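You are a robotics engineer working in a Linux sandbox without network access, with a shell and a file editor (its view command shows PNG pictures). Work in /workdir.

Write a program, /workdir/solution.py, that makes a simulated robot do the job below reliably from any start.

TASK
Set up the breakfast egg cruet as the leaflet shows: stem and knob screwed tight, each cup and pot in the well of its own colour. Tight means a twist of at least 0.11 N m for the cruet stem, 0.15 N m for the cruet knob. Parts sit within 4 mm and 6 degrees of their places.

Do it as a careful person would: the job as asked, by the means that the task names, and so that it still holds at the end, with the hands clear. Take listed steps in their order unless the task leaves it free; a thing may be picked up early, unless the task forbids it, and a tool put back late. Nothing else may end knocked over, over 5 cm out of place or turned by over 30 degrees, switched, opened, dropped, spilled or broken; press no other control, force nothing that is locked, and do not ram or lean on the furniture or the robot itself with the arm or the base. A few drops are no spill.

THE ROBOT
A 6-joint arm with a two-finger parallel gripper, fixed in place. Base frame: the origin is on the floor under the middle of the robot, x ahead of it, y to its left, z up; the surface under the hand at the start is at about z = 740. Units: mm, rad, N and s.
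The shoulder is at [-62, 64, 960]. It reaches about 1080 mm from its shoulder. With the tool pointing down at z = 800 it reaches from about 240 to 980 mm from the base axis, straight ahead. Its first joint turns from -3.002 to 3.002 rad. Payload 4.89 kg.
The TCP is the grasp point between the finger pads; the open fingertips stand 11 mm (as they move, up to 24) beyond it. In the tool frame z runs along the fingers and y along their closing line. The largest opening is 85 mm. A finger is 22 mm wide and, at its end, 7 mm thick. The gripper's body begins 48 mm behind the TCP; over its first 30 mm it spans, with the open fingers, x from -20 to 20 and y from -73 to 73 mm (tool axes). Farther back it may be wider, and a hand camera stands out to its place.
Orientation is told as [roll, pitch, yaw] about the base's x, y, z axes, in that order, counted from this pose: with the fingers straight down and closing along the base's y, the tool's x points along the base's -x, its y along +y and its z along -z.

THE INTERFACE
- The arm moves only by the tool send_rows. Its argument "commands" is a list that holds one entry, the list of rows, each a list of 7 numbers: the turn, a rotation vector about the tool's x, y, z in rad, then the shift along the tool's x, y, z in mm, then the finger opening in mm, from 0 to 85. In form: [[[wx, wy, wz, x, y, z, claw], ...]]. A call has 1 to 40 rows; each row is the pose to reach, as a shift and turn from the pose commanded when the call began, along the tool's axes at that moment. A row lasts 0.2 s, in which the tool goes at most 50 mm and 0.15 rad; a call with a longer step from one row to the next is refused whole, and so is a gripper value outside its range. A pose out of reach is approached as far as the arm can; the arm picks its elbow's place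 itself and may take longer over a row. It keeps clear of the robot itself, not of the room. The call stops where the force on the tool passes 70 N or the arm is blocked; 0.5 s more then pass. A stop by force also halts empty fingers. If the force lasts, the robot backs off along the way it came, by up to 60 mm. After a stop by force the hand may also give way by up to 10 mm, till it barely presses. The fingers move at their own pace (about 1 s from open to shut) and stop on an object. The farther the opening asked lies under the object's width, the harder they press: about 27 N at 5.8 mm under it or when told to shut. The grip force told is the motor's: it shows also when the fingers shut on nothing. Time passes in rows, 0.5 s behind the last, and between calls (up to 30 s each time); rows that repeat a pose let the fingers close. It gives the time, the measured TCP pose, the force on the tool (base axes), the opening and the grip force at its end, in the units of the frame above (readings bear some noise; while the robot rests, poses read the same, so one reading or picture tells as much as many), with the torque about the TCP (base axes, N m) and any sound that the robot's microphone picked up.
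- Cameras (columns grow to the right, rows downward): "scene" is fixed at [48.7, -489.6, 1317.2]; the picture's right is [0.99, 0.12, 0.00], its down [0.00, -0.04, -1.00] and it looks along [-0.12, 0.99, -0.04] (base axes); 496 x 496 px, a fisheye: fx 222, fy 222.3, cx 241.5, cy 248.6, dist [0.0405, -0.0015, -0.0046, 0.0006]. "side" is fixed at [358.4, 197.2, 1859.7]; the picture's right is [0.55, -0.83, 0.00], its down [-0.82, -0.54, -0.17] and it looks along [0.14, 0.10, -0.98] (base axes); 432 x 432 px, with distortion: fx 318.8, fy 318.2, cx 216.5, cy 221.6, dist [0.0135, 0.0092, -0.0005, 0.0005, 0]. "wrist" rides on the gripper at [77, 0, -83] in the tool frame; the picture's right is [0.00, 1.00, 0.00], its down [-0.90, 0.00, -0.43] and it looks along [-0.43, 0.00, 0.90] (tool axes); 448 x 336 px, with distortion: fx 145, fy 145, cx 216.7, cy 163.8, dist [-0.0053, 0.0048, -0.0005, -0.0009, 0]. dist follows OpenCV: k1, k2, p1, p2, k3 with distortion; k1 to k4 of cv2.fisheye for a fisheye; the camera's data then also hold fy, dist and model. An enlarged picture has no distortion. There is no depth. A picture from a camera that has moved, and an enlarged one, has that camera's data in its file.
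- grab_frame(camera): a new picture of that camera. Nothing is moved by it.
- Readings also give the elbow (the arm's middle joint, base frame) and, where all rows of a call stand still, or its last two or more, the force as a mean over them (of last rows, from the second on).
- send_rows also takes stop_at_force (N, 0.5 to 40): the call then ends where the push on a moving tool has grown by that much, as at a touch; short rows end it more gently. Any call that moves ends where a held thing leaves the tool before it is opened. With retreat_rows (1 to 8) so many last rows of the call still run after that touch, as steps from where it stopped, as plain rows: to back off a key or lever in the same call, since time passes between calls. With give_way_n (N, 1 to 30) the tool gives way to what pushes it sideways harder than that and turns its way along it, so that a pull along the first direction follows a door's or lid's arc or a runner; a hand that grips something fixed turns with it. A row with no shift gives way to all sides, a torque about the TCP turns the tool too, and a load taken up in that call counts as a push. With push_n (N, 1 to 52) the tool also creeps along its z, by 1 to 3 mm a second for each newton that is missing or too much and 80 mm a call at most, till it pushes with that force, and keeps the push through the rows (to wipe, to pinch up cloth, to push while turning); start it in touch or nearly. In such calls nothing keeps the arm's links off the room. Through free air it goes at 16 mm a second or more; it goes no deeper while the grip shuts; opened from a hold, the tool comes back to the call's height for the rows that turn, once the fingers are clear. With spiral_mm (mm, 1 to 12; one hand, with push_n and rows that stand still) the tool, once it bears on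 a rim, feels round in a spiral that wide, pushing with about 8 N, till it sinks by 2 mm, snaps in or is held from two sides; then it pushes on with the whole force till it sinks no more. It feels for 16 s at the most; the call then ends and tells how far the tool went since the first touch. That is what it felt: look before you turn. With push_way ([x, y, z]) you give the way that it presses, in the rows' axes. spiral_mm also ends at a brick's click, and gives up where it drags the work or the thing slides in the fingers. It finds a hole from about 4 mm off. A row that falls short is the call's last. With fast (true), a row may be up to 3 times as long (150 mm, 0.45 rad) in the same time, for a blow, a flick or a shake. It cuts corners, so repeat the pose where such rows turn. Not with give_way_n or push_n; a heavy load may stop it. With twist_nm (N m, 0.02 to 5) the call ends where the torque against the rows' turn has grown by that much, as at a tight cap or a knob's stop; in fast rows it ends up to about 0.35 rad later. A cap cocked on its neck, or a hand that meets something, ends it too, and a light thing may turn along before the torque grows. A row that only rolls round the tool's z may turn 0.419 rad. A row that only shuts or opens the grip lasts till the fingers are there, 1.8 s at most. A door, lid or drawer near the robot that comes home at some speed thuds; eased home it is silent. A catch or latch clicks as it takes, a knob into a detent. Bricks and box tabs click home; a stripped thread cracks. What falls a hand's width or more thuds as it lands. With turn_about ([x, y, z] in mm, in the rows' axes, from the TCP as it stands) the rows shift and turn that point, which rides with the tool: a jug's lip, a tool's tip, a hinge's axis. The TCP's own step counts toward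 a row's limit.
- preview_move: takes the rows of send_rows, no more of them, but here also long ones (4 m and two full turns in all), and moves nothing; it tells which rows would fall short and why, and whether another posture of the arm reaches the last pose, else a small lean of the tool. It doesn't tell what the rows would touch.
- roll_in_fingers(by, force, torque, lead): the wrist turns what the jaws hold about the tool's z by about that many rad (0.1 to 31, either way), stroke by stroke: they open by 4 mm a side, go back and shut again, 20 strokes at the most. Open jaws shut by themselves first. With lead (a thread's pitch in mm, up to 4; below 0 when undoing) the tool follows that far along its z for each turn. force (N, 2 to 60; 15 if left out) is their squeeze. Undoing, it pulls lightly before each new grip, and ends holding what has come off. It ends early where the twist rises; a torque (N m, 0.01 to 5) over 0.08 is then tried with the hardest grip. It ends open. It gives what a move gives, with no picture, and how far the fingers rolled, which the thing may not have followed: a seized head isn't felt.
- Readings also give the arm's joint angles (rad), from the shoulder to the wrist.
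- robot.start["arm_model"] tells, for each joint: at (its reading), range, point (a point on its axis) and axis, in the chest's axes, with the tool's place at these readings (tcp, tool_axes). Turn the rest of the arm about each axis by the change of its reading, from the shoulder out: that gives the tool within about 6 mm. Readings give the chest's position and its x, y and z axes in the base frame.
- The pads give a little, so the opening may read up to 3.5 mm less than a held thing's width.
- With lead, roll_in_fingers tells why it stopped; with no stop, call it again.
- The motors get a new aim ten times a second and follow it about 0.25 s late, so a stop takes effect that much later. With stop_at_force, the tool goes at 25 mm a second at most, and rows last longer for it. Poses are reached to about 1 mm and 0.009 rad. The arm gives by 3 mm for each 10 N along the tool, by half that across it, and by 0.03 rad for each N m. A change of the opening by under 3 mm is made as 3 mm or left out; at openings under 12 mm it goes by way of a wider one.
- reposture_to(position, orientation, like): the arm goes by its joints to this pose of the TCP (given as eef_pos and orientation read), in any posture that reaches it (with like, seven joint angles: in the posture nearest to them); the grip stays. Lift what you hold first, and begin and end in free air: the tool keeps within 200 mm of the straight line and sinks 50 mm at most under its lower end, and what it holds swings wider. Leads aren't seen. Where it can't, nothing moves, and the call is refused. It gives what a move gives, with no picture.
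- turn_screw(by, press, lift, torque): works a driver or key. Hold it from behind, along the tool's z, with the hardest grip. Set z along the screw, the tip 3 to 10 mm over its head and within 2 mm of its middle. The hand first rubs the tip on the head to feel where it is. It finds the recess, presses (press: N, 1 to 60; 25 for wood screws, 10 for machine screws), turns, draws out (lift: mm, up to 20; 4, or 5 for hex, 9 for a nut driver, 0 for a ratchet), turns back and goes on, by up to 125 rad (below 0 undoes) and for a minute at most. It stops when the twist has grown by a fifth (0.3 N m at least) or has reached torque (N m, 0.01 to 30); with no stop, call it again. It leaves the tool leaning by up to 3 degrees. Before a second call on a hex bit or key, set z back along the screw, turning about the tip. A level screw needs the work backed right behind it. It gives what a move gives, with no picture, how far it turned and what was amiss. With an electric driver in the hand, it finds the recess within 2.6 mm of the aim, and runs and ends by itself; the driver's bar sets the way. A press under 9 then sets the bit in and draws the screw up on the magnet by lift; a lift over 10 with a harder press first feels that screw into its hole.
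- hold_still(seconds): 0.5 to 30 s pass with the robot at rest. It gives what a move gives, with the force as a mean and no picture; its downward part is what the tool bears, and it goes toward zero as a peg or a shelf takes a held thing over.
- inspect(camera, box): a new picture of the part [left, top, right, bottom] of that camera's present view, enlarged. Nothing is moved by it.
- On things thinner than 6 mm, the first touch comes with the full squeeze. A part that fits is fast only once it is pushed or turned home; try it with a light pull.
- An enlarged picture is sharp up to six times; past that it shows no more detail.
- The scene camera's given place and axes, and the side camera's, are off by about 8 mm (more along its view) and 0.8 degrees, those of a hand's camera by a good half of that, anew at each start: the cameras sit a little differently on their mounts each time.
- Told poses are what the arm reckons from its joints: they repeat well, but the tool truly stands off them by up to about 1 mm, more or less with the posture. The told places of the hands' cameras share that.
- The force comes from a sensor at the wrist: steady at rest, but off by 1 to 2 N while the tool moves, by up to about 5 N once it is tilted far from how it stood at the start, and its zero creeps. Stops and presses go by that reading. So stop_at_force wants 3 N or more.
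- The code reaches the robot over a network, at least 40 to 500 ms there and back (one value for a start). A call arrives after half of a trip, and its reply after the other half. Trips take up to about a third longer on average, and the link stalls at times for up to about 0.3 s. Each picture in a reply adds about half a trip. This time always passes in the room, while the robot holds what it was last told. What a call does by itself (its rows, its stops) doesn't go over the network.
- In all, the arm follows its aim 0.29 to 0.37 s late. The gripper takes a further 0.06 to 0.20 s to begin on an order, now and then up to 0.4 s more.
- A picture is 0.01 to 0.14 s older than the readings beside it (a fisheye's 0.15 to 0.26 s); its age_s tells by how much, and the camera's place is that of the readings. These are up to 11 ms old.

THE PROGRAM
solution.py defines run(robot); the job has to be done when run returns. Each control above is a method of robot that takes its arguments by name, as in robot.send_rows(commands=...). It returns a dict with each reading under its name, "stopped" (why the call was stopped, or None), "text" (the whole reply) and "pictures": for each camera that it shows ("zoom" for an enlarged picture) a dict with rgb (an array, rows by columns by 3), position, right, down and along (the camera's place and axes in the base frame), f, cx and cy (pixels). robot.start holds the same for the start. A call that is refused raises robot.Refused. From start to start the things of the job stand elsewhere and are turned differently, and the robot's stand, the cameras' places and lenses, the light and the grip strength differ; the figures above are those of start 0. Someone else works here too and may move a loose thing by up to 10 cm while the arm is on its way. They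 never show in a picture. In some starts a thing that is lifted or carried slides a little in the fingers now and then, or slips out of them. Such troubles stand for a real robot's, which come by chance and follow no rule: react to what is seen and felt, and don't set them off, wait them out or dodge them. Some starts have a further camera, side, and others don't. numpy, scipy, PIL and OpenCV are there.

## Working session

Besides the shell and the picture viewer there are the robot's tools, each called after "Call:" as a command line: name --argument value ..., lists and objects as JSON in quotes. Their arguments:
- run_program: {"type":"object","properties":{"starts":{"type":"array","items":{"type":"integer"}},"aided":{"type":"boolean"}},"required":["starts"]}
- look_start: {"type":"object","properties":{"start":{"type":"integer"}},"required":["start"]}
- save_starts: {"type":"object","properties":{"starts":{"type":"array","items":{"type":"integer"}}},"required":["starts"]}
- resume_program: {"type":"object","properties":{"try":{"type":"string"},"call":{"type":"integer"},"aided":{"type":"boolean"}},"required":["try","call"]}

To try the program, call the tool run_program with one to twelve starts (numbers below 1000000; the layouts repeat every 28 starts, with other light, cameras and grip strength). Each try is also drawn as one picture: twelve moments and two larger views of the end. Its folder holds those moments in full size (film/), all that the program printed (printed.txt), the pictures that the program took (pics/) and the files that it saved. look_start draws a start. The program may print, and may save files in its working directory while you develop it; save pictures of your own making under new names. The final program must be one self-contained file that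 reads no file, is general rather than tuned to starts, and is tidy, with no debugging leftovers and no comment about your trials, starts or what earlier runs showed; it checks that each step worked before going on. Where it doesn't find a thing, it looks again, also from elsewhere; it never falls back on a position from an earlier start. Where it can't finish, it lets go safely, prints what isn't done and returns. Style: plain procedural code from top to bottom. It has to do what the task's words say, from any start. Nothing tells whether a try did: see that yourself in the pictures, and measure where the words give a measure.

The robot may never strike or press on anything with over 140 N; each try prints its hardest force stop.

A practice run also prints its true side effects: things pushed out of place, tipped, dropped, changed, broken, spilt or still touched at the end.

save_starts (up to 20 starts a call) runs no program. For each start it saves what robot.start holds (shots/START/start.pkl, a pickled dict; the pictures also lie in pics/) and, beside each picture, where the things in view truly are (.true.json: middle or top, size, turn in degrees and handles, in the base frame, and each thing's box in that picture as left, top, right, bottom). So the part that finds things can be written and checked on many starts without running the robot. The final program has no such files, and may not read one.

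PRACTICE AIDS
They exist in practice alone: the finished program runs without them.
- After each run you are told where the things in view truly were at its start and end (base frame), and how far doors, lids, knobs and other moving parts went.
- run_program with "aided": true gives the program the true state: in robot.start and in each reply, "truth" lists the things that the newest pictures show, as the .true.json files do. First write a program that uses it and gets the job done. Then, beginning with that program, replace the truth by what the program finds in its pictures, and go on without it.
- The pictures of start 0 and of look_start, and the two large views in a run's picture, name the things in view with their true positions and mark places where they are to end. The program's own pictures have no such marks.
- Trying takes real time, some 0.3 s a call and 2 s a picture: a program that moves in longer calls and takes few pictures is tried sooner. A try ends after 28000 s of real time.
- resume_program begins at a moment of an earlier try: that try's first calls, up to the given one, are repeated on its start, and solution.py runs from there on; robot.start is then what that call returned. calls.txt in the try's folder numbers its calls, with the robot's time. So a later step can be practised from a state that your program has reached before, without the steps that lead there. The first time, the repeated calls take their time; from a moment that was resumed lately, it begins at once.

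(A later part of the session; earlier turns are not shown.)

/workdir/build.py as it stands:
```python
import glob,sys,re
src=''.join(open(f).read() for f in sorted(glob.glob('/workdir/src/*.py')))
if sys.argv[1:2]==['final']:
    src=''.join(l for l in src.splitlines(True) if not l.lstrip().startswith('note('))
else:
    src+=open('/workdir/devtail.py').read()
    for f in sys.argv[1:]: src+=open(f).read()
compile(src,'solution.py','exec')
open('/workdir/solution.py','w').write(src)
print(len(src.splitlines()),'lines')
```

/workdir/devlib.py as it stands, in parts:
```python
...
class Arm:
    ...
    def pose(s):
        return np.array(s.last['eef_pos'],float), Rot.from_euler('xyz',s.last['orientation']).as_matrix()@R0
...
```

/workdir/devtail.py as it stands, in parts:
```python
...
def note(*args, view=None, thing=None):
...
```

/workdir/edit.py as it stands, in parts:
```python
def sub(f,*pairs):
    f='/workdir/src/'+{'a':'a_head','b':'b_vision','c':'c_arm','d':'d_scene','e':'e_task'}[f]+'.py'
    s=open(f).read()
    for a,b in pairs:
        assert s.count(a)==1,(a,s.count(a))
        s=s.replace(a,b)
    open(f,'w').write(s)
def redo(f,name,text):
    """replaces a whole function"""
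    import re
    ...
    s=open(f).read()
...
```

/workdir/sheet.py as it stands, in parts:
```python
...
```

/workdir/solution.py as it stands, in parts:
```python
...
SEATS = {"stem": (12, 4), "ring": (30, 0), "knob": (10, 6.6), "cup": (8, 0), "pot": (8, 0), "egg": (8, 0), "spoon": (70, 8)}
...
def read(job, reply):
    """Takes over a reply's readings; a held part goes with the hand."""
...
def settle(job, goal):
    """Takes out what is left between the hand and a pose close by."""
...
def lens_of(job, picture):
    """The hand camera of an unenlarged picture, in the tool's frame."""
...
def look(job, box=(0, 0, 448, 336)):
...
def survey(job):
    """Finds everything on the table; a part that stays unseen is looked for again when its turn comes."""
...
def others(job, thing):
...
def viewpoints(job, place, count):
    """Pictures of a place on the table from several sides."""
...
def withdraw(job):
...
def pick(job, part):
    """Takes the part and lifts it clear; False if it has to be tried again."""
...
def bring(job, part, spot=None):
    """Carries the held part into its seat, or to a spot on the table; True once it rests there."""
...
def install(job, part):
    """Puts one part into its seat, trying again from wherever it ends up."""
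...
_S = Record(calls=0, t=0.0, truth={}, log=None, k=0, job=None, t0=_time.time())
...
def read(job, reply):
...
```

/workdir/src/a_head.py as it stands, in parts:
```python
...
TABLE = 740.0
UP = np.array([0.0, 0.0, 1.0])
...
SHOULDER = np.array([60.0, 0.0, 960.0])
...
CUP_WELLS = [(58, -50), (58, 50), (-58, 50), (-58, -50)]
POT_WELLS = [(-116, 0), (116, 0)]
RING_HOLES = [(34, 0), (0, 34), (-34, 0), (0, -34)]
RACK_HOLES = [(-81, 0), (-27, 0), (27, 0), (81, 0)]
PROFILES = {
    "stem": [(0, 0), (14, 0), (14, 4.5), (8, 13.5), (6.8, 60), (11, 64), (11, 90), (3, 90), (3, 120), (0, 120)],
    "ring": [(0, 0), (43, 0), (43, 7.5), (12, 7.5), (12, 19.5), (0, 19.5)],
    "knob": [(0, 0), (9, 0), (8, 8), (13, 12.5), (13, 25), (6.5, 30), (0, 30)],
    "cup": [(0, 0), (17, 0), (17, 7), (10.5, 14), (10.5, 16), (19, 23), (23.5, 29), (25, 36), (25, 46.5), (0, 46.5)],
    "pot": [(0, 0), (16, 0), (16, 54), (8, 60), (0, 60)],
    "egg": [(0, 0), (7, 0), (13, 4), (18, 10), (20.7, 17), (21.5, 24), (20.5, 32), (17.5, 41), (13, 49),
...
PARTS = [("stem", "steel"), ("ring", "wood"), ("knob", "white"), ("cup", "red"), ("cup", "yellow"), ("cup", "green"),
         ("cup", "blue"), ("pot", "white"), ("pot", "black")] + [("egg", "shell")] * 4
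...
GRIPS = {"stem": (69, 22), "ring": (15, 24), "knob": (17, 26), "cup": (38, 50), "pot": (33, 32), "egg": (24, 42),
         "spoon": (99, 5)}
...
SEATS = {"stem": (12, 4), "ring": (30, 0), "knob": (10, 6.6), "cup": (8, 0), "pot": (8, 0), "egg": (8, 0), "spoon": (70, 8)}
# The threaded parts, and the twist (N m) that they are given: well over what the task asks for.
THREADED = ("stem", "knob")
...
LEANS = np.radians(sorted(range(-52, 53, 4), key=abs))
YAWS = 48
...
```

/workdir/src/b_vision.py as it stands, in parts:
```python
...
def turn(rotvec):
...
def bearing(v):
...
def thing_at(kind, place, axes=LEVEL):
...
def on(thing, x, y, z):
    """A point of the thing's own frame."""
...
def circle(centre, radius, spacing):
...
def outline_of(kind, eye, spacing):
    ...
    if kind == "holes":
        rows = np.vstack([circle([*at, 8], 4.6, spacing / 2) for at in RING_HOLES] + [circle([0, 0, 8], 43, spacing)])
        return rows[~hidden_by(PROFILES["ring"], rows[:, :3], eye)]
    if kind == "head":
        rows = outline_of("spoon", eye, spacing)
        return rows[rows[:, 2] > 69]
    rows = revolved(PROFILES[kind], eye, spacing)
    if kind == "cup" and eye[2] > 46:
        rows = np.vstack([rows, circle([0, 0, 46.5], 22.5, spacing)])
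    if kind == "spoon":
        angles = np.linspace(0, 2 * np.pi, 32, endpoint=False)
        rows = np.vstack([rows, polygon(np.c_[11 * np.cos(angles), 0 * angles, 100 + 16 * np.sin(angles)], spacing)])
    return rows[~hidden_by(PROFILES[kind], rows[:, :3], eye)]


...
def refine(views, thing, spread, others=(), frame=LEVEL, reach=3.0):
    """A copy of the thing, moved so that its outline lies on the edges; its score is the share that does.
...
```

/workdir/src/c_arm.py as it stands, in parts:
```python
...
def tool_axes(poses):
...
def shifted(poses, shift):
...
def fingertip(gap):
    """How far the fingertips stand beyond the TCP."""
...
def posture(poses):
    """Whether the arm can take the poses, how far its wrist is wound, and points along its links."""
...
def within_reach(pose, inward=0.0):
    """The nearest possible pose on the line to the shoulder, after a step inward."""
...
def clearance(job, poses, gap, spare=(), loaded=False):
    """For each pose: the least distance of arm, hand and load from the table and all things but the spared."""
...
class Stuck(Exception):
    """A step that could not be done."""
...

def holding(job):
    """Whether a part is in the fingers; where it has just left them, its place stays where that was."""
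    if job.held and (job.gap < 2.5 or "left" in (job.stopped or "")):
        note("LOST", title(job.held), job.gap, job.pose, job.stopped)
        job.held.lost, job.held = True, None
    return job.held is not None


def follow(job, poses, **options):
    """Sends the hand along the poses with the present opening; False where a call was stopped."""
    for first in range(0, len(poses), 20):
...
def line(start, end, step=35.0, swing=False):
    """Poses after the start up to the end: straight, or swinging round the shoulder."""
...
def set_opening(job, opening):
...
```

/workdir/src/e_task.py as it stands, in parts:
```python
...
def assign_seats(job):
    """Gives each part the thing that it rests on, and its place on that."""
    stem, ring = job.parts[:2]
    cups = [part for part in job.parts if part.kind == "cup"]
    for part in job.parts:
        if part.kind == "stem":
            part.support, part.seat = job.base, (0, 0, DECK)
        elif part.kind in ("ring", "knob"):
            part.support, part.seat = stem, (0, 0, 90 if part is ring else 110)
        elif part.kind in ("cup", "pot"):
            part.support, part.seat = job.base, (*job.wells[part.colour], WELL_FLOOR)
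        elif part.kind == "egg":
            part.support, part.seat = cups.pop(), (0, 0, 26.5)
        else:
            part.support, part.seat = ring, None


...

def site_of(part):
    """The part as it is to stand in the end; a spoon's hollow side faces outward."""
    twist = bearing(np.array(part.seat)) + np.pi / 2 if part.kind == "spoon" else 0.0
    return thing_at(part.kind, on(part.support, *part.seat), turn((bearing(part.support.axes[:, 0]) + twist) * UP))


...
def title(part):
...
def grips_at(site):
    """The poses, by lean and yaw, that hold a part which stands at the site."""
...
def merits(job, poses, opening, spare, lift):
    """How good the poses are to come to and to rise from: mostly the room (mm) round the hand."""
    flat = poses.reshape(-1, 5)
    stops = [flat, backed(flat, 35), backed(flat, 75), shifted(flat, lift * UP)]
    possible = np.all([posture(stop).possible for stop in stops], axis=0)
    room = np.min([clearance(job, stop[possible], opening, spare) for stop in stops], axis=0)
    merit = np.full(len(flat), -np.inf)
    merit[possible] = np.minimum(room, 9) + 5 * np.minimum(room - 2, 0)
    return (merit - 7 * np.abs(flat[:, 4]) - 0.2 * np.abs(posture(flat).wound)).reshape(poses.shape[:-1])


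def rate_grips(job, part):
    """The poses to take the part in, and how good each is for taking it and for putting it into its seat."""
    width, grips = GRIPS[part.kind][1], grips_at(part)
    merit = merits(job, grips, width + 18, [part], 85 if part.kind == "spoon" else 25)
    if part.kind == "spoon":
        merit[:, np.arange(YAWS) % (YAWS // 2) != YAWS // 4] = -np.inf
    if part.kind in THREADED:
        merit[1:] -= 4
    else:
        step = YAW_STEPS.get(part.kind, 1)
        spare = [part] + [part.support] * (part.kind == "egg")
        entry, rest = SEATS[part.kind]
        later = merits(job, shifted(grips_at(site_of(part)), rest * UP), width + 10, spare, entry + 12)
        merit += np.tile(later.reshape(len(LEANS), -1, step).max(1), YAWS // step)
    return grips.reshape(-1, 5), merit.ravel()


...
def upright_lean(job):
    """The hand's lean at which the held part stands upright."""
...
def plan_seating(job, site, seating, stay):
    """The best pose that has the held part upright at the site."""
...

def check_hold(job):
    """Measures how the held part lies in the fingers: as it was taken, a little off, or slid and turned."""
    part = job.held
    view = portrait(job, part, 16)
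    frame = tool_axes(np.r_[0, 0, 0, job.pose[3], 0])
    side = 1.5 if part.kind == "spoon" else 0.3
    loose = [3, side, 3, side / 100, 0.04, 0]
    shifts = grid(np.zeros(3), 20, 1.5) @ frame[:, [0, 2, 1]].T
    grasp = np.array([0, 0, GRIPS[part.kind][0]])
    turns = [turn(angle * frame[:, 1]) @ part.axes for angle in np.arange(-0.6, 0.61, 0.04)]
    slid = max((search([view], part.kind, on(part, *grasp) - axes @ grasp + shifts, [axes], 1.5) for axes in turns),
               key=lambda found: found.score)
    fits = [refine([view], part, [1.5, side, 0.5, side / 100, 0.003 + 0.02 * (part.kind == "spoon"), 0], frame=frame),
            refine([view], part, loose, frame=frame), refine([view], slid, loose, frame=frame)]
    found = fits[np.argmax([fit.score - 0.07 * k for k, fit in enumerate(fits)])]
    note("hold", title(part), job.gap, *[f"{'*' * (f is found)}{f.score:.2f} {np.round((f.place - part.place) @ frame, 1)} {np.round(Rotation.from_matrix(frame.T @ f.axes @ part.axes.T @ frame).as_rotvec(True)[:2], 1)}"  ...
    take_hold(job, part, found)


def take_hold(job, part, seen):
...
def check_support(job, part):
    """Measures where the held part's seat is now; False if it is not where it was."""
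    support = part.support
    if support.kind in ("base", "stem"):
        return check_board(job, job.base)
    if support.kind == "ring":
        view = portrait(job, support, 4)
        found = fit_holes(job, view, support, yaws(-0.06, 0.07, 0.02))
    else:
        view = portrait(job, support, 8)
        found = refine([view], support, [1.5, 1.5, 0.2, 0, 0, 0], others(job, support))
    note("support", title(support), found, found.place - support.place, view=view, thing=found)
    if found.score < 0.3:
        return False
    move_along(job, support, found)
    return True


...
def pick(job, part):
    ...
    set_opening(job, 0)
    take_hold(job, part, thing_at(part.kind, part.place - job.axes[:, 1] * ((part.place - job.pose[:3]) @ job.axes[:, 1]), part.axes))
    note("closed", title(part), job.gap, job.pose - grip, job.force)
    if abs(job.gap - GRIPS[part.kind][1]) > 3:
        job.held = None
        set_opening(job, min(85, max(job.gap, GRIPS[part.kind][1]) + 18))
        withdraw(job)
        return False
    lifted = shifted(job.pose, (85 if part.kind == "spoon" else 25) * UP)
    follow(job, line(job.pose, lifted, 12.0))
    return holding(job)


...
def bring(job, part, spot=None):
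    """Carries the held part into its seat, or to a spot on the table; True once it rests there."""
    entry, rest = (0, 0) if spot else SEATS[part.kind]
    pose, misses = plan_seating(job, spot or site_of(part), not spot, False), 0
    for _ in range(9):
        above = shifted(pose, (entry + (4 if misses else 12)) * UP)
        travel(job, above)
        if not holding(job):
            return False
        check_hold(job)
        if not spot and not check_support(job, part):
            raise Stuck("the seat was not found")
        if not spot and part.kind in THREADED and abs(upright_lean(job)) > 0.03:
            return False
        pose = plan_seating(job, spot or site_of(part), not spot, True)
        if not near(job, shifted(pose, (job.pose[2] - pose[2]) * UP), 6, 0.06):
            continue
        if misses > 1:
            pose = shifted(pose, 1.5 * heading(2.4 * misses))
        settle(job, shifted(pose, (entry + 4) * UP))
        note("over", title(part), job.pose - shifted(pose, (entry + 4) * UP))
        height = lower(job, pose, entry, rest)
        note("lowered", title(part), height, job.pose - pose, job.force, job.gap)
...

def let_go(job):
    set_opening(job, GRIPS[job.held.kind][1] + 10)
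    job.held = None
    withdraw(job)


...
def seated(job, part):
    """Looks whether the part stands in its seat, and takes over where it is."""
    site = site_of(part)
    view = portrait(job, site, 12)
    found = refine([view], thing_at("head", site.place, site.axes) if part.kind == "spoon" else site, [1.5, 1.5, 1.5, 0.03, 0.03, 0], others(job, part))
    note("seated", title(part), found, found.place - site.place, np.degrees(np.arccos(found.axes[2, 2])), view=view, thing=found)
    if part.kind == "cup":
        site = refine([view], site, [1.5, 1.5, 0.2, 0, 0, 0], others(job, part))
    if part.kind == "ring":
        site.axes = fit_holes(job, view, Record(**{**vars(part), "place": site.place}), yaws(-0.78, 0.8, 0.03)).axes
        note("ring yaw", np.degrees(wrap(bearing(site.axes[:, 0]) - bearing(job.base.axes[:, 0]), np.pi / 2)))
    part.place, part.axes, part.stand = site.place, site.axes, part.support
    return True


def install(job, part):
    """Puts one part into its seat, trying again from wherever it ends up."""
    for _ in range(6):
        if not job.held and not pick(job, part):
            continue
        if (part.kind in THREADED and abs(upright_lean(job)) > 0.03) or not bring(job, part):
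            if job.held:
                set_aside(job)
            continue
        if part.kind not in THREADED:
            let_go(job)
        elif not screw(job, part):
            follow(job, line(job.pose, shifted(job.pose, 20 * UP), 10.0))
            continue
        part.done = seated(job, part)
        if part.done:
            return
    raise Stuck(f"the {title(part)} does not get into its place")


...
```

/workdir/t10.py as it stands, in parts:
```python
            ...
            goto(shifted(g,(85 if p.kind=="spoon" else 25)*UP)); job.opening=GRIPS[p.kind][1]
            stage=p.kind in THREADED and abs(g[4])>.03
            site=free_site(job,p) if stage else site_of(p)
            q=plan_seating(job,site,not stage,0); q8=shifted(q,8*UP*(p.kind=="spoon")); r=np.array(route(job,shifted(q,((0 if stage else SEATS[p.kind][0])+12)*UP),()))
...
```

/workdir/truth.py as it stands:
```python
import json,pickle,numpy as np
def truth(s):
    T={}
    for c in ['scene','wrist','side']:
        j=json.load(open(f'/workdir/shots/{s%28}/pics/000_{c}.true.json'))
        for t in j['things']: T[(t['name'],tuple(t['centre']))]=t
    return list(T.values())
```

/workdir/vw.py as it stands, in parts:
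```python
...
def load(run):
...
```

```bash
cd /workdir && python3 - <<'E'
from edit import *
sub('a',
('(3, 120), (0, 120)]','(3, 119.5), (0, 119.5)]'),
('"knob": [(0, 0), (9, 0), (8, 8), (13, 12.5), (13, 25), (6.5, 30), (0, 30)],','"knob": [(0, 0), (9.2, 0), (8, 8), (13, 12), (13, 24), (12, 26), (6, 30), (0, 30)],'),
('(17, 7), (10.5, 14), (10.5, 16), (19, 23), (23.5, 29), (25, 36), (25, 46.5), (0, 46.5)]','(17, 8), (11, 14), (11, 16), (19, 23), (23.5, 30), (25, 36), (25, 46), (0, 46)]'),
('(16, 54), (8, 60)','(16, 53.6), (9, 60)'),
('''# The threaded parts,''','''# A part that the hand holds with more lean than this (rad) is first stood down and taken afresh.
MOST_LEAN = {"stem": 0.03, "knob": 0.03, "ring": 0.6}
# The threaded parts,'''))
sub('b',('circle([0, 0, 46.5], 22.5, spacing)','circle([0, 0, 46], 22.5, spacing)'))
redo('c','holding','''
def holding(job):
    """Whether a part is in the fingers; one that has left them counts as lost about where that was."""
    if job.held and job.stopped:
        set_opening(job, 0)
    if job.held and job.gap < 0.8 * GRIPS[job.held.kind][1] - 1.5:
        note("LOST", title(job.held), job.gap, job.pose)
        job.held.lost, job.held = True, None
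    return job.held is not None
''')
redo('c','route','''
def raised(pose, height):
    """The pose taken straight up towards the height, as far as the arm can."""
    poses = shifted(np.tile(pose, (15, 1)), np.linspace(0, height - pose[2], 15)[:, None] * UP)
    return poses[np.r_[posture(poses[1:]).possible, False].argmin()]


def route(job, goal, spare):
    """A clear path to the goal: straight if it is near, else up, over and down."""
    tightest = clearance(job, np.array([job.pose, goal]), job.opening, spare, True).min()
    lowest = TABLE + 85 + (job.pose[2] - job.held.place[2] if job.held else 25)
    ways = [[job.pose, goal]] * bool(np.abs((goal - job.pose) * [1, 1, 0.2, 100, 100]).max() < 30)
    for rise, inward in product((0, 30, 60, 100, 150, 220), (0, 70, 160)):
        height = max(job.pose[2], goal[2], lowest) + rise
        up, down = [[raised(p, height), within_reach(np.r_[p[:2], height, p[3:]], inward)] for p in (job.pose, goal)]
        ways.append([job.pose, *up, *down[::-1], goal])
    best = -np.inf, None
    for way in ways:
        legs = [(a, b, k == 2) for k, (a, b) in enumerate(zip(way, way[1:])) if k == len(way) - 2 or np.abs(b - a).max() > 1e-3]
        paths = [line(a, b, 12.0, swing) for a, b, swing in legs]
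        rooms = np.array([clearance(job, path, job.opening, spare, True).min() for path in paths])
        slack = (rooms - [18 if swing else min(18, tightest - 1) for _, _, swing in legs]).min()
        if slack > best[0] and rooms.min() > min(4, tightest - 2) and posture(np.vstack(paths)).possible[2:].all():
            best = slack, legs
        if best[0] >= 0:
            break
    if best[1] is None:
        raise Stuck("there is no clear way for the arm")
    return [pose for a, b, swing in best[1] for pose in (*line(a, b, swing=swing), b)] + [goal]
''')
sub('e',
('''        elif part.kind in ("ring", "knob"):
            part.support, part.seat = stem, (0, 0, 90 if part is ring else 110)
''','''        elif part.kind == "ring":
            part.support, part.seat = stem, (0, 0, 90)
        elif part.kind == "knob":
            part.support, part.seat = ring, (0, 0, 20)
'''),
('''    if support.kind in ("base", "stem"):
''','''    if part.kind not in ("egg", "spoon"):
'''),
('''def site_of(part):
    """The part as it is to stand in the end; a spoon's hollow side faces outward."""
    twist = bearing(np.array(part.seat)) + np.pi / 2 if part.kind == "spoon" else 0.0
    return thing_at(part.kind, on(part.support, *part.seat), turn((bearing(part.support.axes[:, 0]) + twist) * UP))
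''','''def site_of(job, part):
    """The part as it is to stand in the end: square with the base, a spoon with its hollow side outward."""
    place, axes = on(part.support, *part.seat), job.base.axes
    if part.kind == "spoon":
        quarters = np.round(bearing((place - part.support.place) @ axes) / (np.pi / 2))
        axes = turn((quarters + 1) * np.pi / 2 * UP) @ axes
    return thing_at(part.kind, place, axes)
'''),
('grips_at(site_of(part))','grips_at(site_of(job, part))'),
('plan_seating(job, spot or site_of(part), not spot, False)','plan_seating(job, spot or site_of(job, part), not spot, False)'),
('plan_seating(job, spot or site_of(part), not spot, True)','plan_seating(job, spot or site_of(job, part), not spot, True)'),
('    site = site_of(part)\n','    site = site_of(job, part)\n'),
('''    return (merit - 7 * np.abs(flat[:, 4]) - 0.2''','''    return (merit - np.maximum(7 * flat[:, 4], -12 * flat[:, 4]) - 0.2'''),
('''        merit[:, np.arange(YAWS) % (YAWS // 2) != YAWS // 4] = -np.inf
''','''        merit[:, np.arange(YAWS) % (YAWS // 2) != YAWS // 4] = -np.inf
        merit[LEANS < 0] = -np.inf
'''),
('''    if part.kind in THREADED:
        merit[1:] -= 4
    else:
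''','''    merit[np.abs(LEANS) > MOST_LEAN.get(part.kind, 1)] -= 4
    if part.kind not in THREADED:
'''),
('''        if not spot and part.kind in THREADED and abs(upright_lean(job)) > 0.03:
''','''        if not spot and abs(upright_lean(job)) > MOST_LEAN.get(part.kind, 1):
'''),
('''(part.kind in THREADED and abs(upright_lean(job)) > 0.03) or''','''abs(upright_lean(job)) > MOST_LEAN.get(part.kind, 1) or'''),
('''    lifted = shifted(job.pose, (85''','''    if part.kind != "spoon":
        view = portrait(job, part, 10)
        found = refine([view], part, [1.5, 0.2, 0, 0, 0, 0], frame=hand_frame(job), reach=3.5)
        note("taken", title(part), found, (found.place - part.place) @ hand_frame(job), view=view, thing=found)
        take_hold(job, part, found)
    lifted = shifted(job.pose, (85'''),
('''def let_go(job):
''','''def let_go(job):
    """Opens the fingers and draws back; over an egg cup they first rise, or they would drag its rim."""
    if job.held.kind == "egg":
        follow(job, [shifted(job.pose, 2.5 * UP)] * 2)
'''))
redo('e','check_hold','''
def hand_frame(job):
    """The tool's axes as they would be without its lean."""
    return tool_axes(np.r_[0, 0, 0, job.pose[3], 0])


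def check_hold(job):
    """Measures whether the held part has slid down between the pads or turned about them."""
    part, frame = job.held, hand_frame(job)
    view = portrait(job, part, 16)
    grasp = np.array([0, 0, GRIPS[part.kind][0]])
    spread = np.array([1, 1, 0, 0.015, 0.02, 0] if part.kind == "spoon" else [0, 0.3, 0, 0, 0, 0])
    fits = [refine([view], part, spread, frame=frame, reach=2.5)]
    for slide, angle in product((0, 4, 8, 12), (0, -0.1, 0.1, -0.2, 0.2)):
        axes = turn(angle * frame[:, 1]) @ part.axes
        guess = thing_at(part.kind, on(part, *grasp) - axes @ grasp - slide * UP, axes)
        fits.append(refine([view], guess, spread + [0, 0, 1.5, 0, 0.02 * bool(angle), 0], frame=frame, reach=2.5))
        fits[-1].score -= 0.08 + 0.1 * bool(angle) + 0.003 * slide
    found = max(fits, key=lambda fit: fit.score)
    note("hold", title(part), job.gap, *[f"{f.score:.2f} {np.round((f.place - part.place) @ frame, 1)} {np.round(Rotation.from_matrix(frame.T @ f.axes @ part.axes.T @ frame).as_rotvec(True)[:2], 1)}" for f in (fits[0], max(fits[1:], key=lambda fit: fit.score))], "SLID" * (found is not fits[0]), view=view, thing=found)
    take_hold(job, part, found)
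''')
E
sed -i 's/site_of(p)/site_of(job,p)/g; s/stage=p.kind in THREADED and abs(g\[4\])>.03/stage=abs(g[4])>MOST_LEAN.get(p.kind,1)/' t10.py
cat > t12.py <<'E'
from vw import *
import collections
cv2.setNumThreads(1)
HALF={"spoon":58,"cup":23,"ring":10,"egg":27.7,"pot":30}
res=collections.defaultdict(list)
def portrait(job,part,m): return job.view
for d in sorted(glob.glob('runs/017*')):
    run=d.split('/')[-1]; L=load(run); prev=None
    for r in L.values():
        if r.what!='hold': 
            if r.what in('confirm',): prev=None
            continue
        k=r.thing.kind
        if prev==k and k!='spoon': continue
        prev=k
        h,w=GRIPS[k]; lean=r.pose[4]
        if k=='spoon' and lean<-0.05: continue
        pad=np.array([np.clip(20*lean,-7,7),0,fingertip(w)-5])
        frame=tool_axes(np.r_[0,0,0,r.pose[3],0])
        part=thing_at(k,r.pose[:3]+tool_axes(r.pose)@pad-h*UP,turn(bearing(r.thing.axes[:,0])*UP)); part.colour='x'
        if k!='spoon': part.place=refine([r.view],part,[1.5,0.2,0,0,0,0],frame=frame,reach=3.5).place+np.random.normal(0,.4)*frame[:,0]
        out=[int(run[9:]),r.k]
        for s in (0,5):
            p=Record(**vars(part)); p.place=part.place+s*UP
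            job=Record(view=r.view,held=p,pose=r.pose,axes=tool_axes(r.pose),gap=r.gap)
            check_hold(job)
            out+=[*((p.place-part.place)@frame)[[0,2]],np.degrees(np.arccos(min(1,p.axes[2,2])))]
        res[k].append(out)
for k,v in res.items():
    v=np.array(v); bad=(abs(v[:,[3,6]])>2.2).any(1)|(v[:,[4,7]]>2.5).any(1)|(abs(v[:,[2,5]])>2).any(1); print(k,len(v),bad.sum()); print(v[bad])
E
(time python3 t12.py) > v/t12.txt 2>&1 & python3 t10.py $(seq 0 27) ; wait; cat v/t12.txt
```

```text
0 spoon 12° 24/2 | spoon 12° 24/2 | spoon 12° 24/2 | spoon 12° 24/2 27s
1 spoon 12° 24/2 | spoon 12° 24/2 | spoon 12° 24/2 | spoon 12° 24/2 26s
2 ring 20° 11/13 | cup 20° 18/13 | spoon 12° 24/2 | spoon 12° 24/2 | spoon 12° 24/2 | spoon 12° 24/2 24s
3 spoon 12° 24/2 | spoon 12° 24/2 | spoon 12° 24/2 | spoon 12° 24/2 28s
4 spoon 12° 24/2 | spoon 12° 24/2 | spoon 12° 24/2 | spoon 12° 24/2 27s
5 ring 32° 11/13 | spoon 12° 24/2 | spoon 12° 24/2 | spoon 12° 24/2 | spoon 12° 24/2 26s
6 egg 28° 22/9 | spoon 12° 24/2 | spoon 12° 24/2 | spoon 12° 24/2 | spoon 12° 24/2 27s
7 knob 4° 13/12 | spoon 12° 24/2 | spoon 12° 24/2 | spoon 12° 24/2 | spoon 12° 24/2 29s
8 ring 40° 11/10 | cup -24° 28/12 | egg 44° 22/11 | spoon 16° 24/3 | spoon 12° 24/2 | spoon 12° 24/2 | spoon 12° 24/2 25s
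9 spoon 12° 24/2 | spoon 12° 24/2 | spoon 12° 24/2 | spoon 12° 24/2 29s
10 stem 8° 64/53 | ring 48° 8/10 | egg 28° 22/10 | spoon 12° 24/2 | spoon 12° 24/2 | spoon 12° 24/2 | spoon 12° 24/2 26s
11 knob 16° 13/12 | egg 40° 22/9 | spoon 12° 24/2 | spoon 12° 24/2 | spoon 12° 24/2 | spoon 12° 24/2 24s
12 spoon 12° 24/2 | spoon 12° 24/2 | spoon 12° 24/2 | spoon 12° 24/2 27s
13 spoon 12° 24/2 | spoon 12° 24/2 | spoon 12° 24/2 | spoon 12° 24/2 28s
14 knob 8° 13/12 | pot -32° 10/10 | spoon 24° 24/3 | spoon 16° 24/3 | spoon 12° 24/2 | spoon 12° 24/2 24s
15 spoon 12° 24/2 | spoon 12° 24/2 | spoon 12° 24/2 | spoon 12° 24/2 30s
16 spoon 12° 24/2 | spoon 12° 24/2 | spoon 12° 24/2 | spoon 12° 24/2 29s
17 pot 28° 11/19 | spoon 16° 24/3 | spoon 12° 24/2 | spoon 12° 24/2 | spoon 12° 24/2 25s
18 ring 20° 11/13 | STUCK the hand has no room there | spoon 32° 19/4 | spoon 24° 24/3 | spoon 16° 24/3 23s
19 stem 4° 65/60 | spoon 12° 24/2 | spoon 12° 24/2 | spoon 12° 24/2 | spoon 12° 24/2 29s
20 knob 12° 13/12 | spoon 12° 24/2 | spoon 12° 24/2 | spoon 12° 24/2 | spoon 12° 24/2 29s
Still running in the background as job /tmp/bash_jobs.1000/dda131e83f4d (pid 5107).
```

```bash
cd /workdir && tail -n +22 /tmp/bash_jobs.1000/dda131e83f4d/stdout | sed 's/ | spoon 12° 24\/2//g'; python3 - <<'E'
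import pickle,numpy as np
for t in pickle.load(open('/workdir/v/things18.pkl','rb'))[:4]: print(t['kind'],t['place'].round(),np.degrees(np.arctan2(t['axes'][1,0],t['axes'][0,0])).round())
E
```

```text
21 spoon 12° 24/2 30s
22 ring 24° 11/13 | knob 20° 13/13 33s
23 knob 8° 13/12 33s
24 ring 24° 11/13 33s
25 spoon 12° 24/2 35s
26 spoon 12° 24/2 34s
27 egg 20° 13/11 32s
Traceback (most recent call last):
  File "/workdir/t12.py", line 26, in <module>
    check_hold(job)
    ~~~~~~~~~~^^^^^
  File "solution_src", line 1004, in check_hold
  File "solution_src", line 965, in portrait
  File "solution_src", line 577, in close_up
AttributeError: 'types.SimpleNamespace' object has no attribute 'lens'

real	0m0.815s
user	0m0.740s
sys	0m0.040s
base [518. 459. 740.] 34.0
leaflet [754. 663. 740.] 49.0
rack [455. 831. 740.] 134.0
tray [783. 309. 740.] 45.0
```

```bash
cd /workdir && sed -i 's/^def portrait(job,part,m): return job.view/import dv; dv.portrait=lambda job,part,m: job.view/' t12.py && (python3 t12.py > v/t12.txt 2>&1 &) ; cat > t14.py <<'E'
from dv import *
s=18
things=[Record(**t) for t in pickle.load(open(f'v/things{s}.pkl','rb'))]
base,leaf,rack,tray=things[:4]
if rack.axes[:,1]@(rack.place-SHOULDER)<0: rack.axes=turn(np.pi*UP)@rack.axes
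parts=[]; pool=things[4:]
for k,c in PARTS:
    p=[t for t in pool if t.kind==k and t.colour==c][0]; pool=[t for t in pool if t is not p]; parts.append(p)
for h in RACK_HOLES:
    p=Record(**vars(thing_at('spoon',on(rack,*h,14),rack.axes)),colour='steel'); parts.append(p); things.append(p)
job=Record(parts=parts,things=things,base=base,rack=rack,held=None,opening=85,wells=dict(zip(('red','yellow','green','blue','white','black'),CUP_WELLS+POT_WELLS)))
assign_seats(job)
for p in parts[:13]:
    st=site_of(job,p); p.place,p.axes=st.place,st.axes
o=np.argsort(LEANS); o=o[LEANS[o]>-0.01]
np.set_printoptions(precision=0)
print(np.degrees(LEANS[o]))
for p in parts[13:]:
    g=grips_at(p); m=merits(job,g,23,[p],85)
    for j in (12,36): print('pick',p.place,round(np.degrees(g[0,j,3])),m[o,j])
for h in RING_HOLES:
    p.seat=(*h,-62); g=shifted(grips_at(site_of(job,p)),8*UP); m=merits(job,g,15,[p],82)
    for j in (12,36): print('seat',h,round(np.degrees(g[0,j,3])),m[o,j])
E
python3 t14.py
```

```text
[ 0.  4.  8. 12. 16. 20. 24. 28. 32. 36. 40. 44. 48. 52.]
pick [399. 889. 754.] 134 [-inf -inf -inf -inf -inf -inf -inf -inf -inf -inf  -1. -28. -64. -73.]
pick [399. 889. 754.] -46 [-inf -inf -inf -inf -inf -inf -inf -inf -inf -inf -inf -inf -inf -inf]
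pick [436. 851. 754.] 134 [-inf -inf -inf -inf -inf -inf -inf -inf   5.   4.  -1. -23. -37. -33.]
pick [436. 851. 754.] -46 [-inf -inf -inf -inf -inf -inf -inf -inf -inf -inf -inf -inf -inf -inf]
pick [474. 812. 754.] 134 [-inf -inf -inf -inf -inf -inf   6.   5.   5.   4.   4.   3.   3.   2.]
pick [474. 812. 754.] -46 [-inf -inf -inf -inf -inf -inf -inf -inf -inf -inf -inf -inf -inf -inf]
pick [512. 773. 754.] 134 [-inf -inf -inf -inf   7.   6.   6.   5.   5.   4.   4.   3.   3.   2.]
pick [512. 773. 754.] -46 [-inf -inf -inf -inf -inf -inf -inf -inf -inf -inf -inf -inf -inf -inf]
seat (34, 0) -56 [-1. -1. -1.  0.  0.  0.  0. -0. -1. -1. -2. -2. -3. -3.]
seat (34, 0) 124 [-1. -1. -1.  0.  0.  0.  0. -0. -1. -1. -2. -2. -3. -3.]
seat (0, 34) 34 [-1. -1. -0.  1.  1.  1.  0.  0. -0. -1. -1. -2. -2. -3.]
seat (0, 34) 214 [-inf -inf -inf -inf -inf -inf -inf -inf -inf -inf -inf -inf -inf -inf]
seat (-34, 0) 124 [-1. -1. -1.  0.  0.  0.  0. -0. -1. -1. -2. -2. -3. -3.]
seat (-34, 0) -56 [-1. -1. -1.  0.  0.  0.  0. -0. -1. -1. -2. -2. -3. -3.]
seat (0, -34) -146 [-inf -inf -inf -inf -inf -inf -inf -inf -inf -inf -inf -inf -inf -inf]
seat (0, -34) 34 [-1. -1. -0.  1.  1.  1.  0.  0. -0. -1. -1. -2. -2. -3.]
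```

```bash
cd /workdir && python3 - <<'E'
from edit import *
sub('e',("        merit[LEANS < 0] = -np.inf\n","        merit[LEANS < 0] -= 6\n"),
('''    part, frame = job.held, hand_frame(job)
''','''    part, frame = job.held, hand_frame(job)
    if part.kind == "spoon" and job.pose[4] < -0.04:
        return  # The camera looks along the spoon, whose bowl then hides its handle.
'''))
E
python3 t10.py 18; sleep 100; cat v/t12.txt
```

```text
18 ring 20° 11/13 | spoon -40° 15/4 | spoon 32° 19/4 | spoon 24° 24/3 | spoon 16° 24/3 28s
```

```bash
cd /workdir && for i in $(seq 56); do pgrep -f t12.py >/dev/null || break; sleep 10; done; cat v/t12.txt
```

```text
stem 13 0
[]
ring 12 1
[[45.   11.   -0.    0.    0.   -0.   -3.29  0.  ]]
knob 15 0
[]
cup 48 3
[[29.   22.   -0.    4.33  0.   -0.    4.29  0.  ]
 [30.   24.    0.    0.    0.    0.   -5.    0.  ]
 [50.   18.   -0.    0.    0.    3.79  2.96  5.67]]
pot 24 2
[[42.   32.    3.29  1.64  3.27  3.29  2.27  3.28]
 [50.   38.   -0.    0.    0.    3.29  5.67  6.57]]
egg 48 10
[[31.   44.    0.    0.    0.   -2.4  -0.8   5.67]
 [33.   45.    0.   -1.09  0.   -4.77 -1.59 11.47]
 [33.   49.   -4.77 -0.54 11.15 -4.77 -0.83 11.43]
 [33.   57.   -2.4  -0.62  5.55 -2.4  -0.77  5.77]
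 [36.   52.   -0.    0.16  0.   -2.4   0.05  5.79]
 [38.   72.   -0.    0.    0.   -4.77  0.61 10.79]
 [39.   52.   -4.77  0.38 11.4  -4.77  0.33 11.52]
 [42.   48.    0.    0.    0.   -2.4  -0.38  6.05]
 [46.   56.   -0.    0.    0.   -2.4  -0.29  5.88]
 [50.   50.   -0.    0.    0.    4.77 -3.21 10.5 ]]
spoon 24 14
[[ 29.    64.     0.28   0.     0.63  -0.19   2.95   0.2 ]
 [ 30.    56.     0.2    0.     0.69  -0.38   2.86   0.36]
 [ 31.    56.    -0.02   0.     0.17  -0.26  -5.     0.41]
 [ 31.    60.    -0.29   0.     0.49  -0.36  -5.     0.46]
 [ 33.    65.    -0.91   0.     0.32  -0.02  -5.     0.71]
 [ 34.    54.     0.34   0.     0.5   -0.49   2.72   0.09]
 [ 36.    68.    -0.07   0.     0.08 -19.62   1.05  11.65]
 [ 36.    72.     0.06   0.     0.85 -10.02   6.37   5.75]
 [ 39.    56.    -0.49   0.     0.49   0.17  -5.     0.39]
 [ 39.    64.     0.29   0.     0.6   -0.61   2.88   0.35]
 [ 39.    68.    -0.43   0.     0.48   0.21  -5.     0.53]
 [ 42.    64.     0.16   0.     0.38  -0.15  -5.     0.48]
 [ 45.    71.     0.13   0.     0.56  -0.75   3.02   0.17]
 [ 46.    73.    -0.31   0.     0.19  -0.22  -5.     0.25]]
```

```bash
cd /workdir && python3 - <<'E'
from edit import *
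redo('e','check_hold','''
def check_hold(job):
    """Measures whether the held part has slid down between the pads, and how a spoon hangs."""
    part, frame = job.held, hand_frame(job)
    if part.kind == "spoon" and job.pose[4] < -0.04:
        return  # The camera looks along the spoon, whose bowl then hides its handle.
    view = portrait(job, part, 16)
    spread = np.array([1, 1, 0, 0.015, 0.02, 0] if part.kind == "spoon" else [0, 0.3, 0, 0, 0, 0])
    fits = [refine([view], part, spread, frame=frame, reach=2.5)]
    for slide in (0, 3, 6, 9, 12):
        fits.append(refine([view], thing_at(part.kind, part.place - slide * UP, part.axes), spread + [0, 0, 1.5, 0, 0, 0], frame=frame, reach=2.5))
        fits[-1].score -= 0.06 + 0.003 * slide
    found = max(fits, key=lambda fit: fit.score)
    note("hold", title(part), job.gap, *[f"{f.score:.2f} {np.round((f.place - part.place) @ frame, 1)}" for f in (fits[0], max(fits[1:], key=lambda fit: fit.score))], "SLID" * (found is not fits[0]), view=view, thing=found)
    take_hold(job, part, found)
''')
E
cat > dev_drop.py <<'E'


def _truth(word, near_to):
    T = [t for t in _S.now if t["name"].endswith(word)]
    if not T:
        return None
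    t = min(T, key=lambda t: np.linalg.norm(np.array(t["centre"]) - near_to))
    return t["centre"], t.get("tilt"), t.get("yaw")


def _run(robot):
    parts = [Record(**vars(thing_at(kind, SHOULDER)), colour=colour, lost=False, stand=None) for kind, colour in PARTS + [("spoon", "white")] * 4]
    job = Record(robot=robot, parts=parts, things=[], wells={}, held=None, opening=85.0, correction=np.zeros(6))
    read(job, robot.start)
    job.lens = lens_of(job, robot.start["pictures"]["wrist"])
    survey(job)
    note("things", *job.things)
    job.footprints = [thing.place[:2] for thing in job.things]
    assign_seats(job)
    rng = np.random.default_rng(int(abs(job.base.place[0]) * 100))
    egg = parts[9]
    install(job, egg.support)
    for height in (24, 20, 22, 18):
        GRIPS["egg"] = (height, 42)
        SEATS["egg"] = (8 + 24 - height, 24 - height)
        e = parts[9 + (24, 20, 22, 18).index(height)]
        e.support = egg.support
        if height != 24:
            e.support = parts[3 + (20, 22, 18).index(height)]
            site = e.support
            e.support = Record(**vars(site))
            job.things = [e.support if t is site else t for t in job.things]
            job.parts = [e.support if t is site else t for t in job.parts]
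            continue
    for height in (24, 20, 22, 18)[:1]:
        pass
    GRIPS["egg"], SEATS["egg"] = (20, 42), (12, 4)
    job.parts = parts = list(job.parts)
    if pick(job, egg) and bring(job, egg):
        for rise in (2.5, 2.5, 4, 2.5, 6):
            start = job.pose
            follow(job, [shifted(job.pose, rise * UP)] * 2)
            set_opening(job, 52)
            read(job, robot.hold_still(seconds=1.0))
            look(job)
            t = _truth("egg", egg.place + 28 * UP)
            note("EGG", rise, start[2], t)
            if t and t[1] > 4:
                break
            settle(job, shifted(start, 1.0 * UP))
            set_opening(job, 0)
            settle(job, shifted(start, 0 * UP))
        set_opening(job, 52)
        job.held = None
        withdraw(job)
    GRIPS["egg"], SEATS["egg"] = (24, 42), (8, 0)
    for part in [parts[k] for k in rng.permutation([0, 1, 2, 3, 7, 10, 13])][:5]:
        try:
            if part.kind == "spoon":
                part.seat = (34, 0, -62)
                parts[1].done = True
                saved = parts[1].place
                parts[1].place = on(job.base, 0, 0, 108)
            ok = pick(job, part)
            if part.kind == "spoon":
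                parts[1].place = saved
            if not ok:
                continue
            goal = within_reach(np.r_[job.base.place[:2], job.pose[2] + 10, job.pose[3:]])
            goal[2] = max(goal[2], TABLE + 85 + job.pose[2] - part.place[2])
            path = route(job, goal, ())
            k = int(rng.uniform(0.05, 0.8) * len(path))
            if k > 10:
                follow(job, path[:k - 10])
            batch = np.array(path[max(0, k - 10):k + 3])
            rows = np.c_[Rotation.from_matrix(job.axes.T @ tool_axes(batch)).as_rotvec(), (batch[:, :3] - job.pose[:3]) @ job.axes, np.zeros(len(batch))]
            rows[-3:, 6] = job.opening = GRIPS[part.kind][1] + 16.0
            read(job, robot.send_rows(commands=[rows.tolist()]))
            job.held = None
            at = part.place
            read(job, robot.hold_still(seconds=3.0))
            job.things = others(job, part)
            set_opening(job, 85)
            views = viewpoints(job, np.r_[at[:2], TABLE], 3)
            note("DROP", title(part), at, _truth(part.kind, at))
        except Stuck as trouble:
            note("STUCK", trouble)
E
python3 - <<'E'
s=open('/workdir/dev_drop.py').read()
a=s.index("    for height in (24, 20, 22, 18):"); b=s.index('    GRIPS["egg"], SEATS["egg"] = (20, 42), (12, 4)')
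s=s[:a]+s[b:]
s=s.replace("    job.parts = parts = list(job.parts)\n","")
open('/workdir/dev_drop.py','w').write(s)
E
python3 build.py dev_drop.py; grep -n "_run" solution.py
```

```text
1461 lines
1374:_run, _read = run, read
1385:        _run(_Proxy(robot))
1400:def _run(robot):
```

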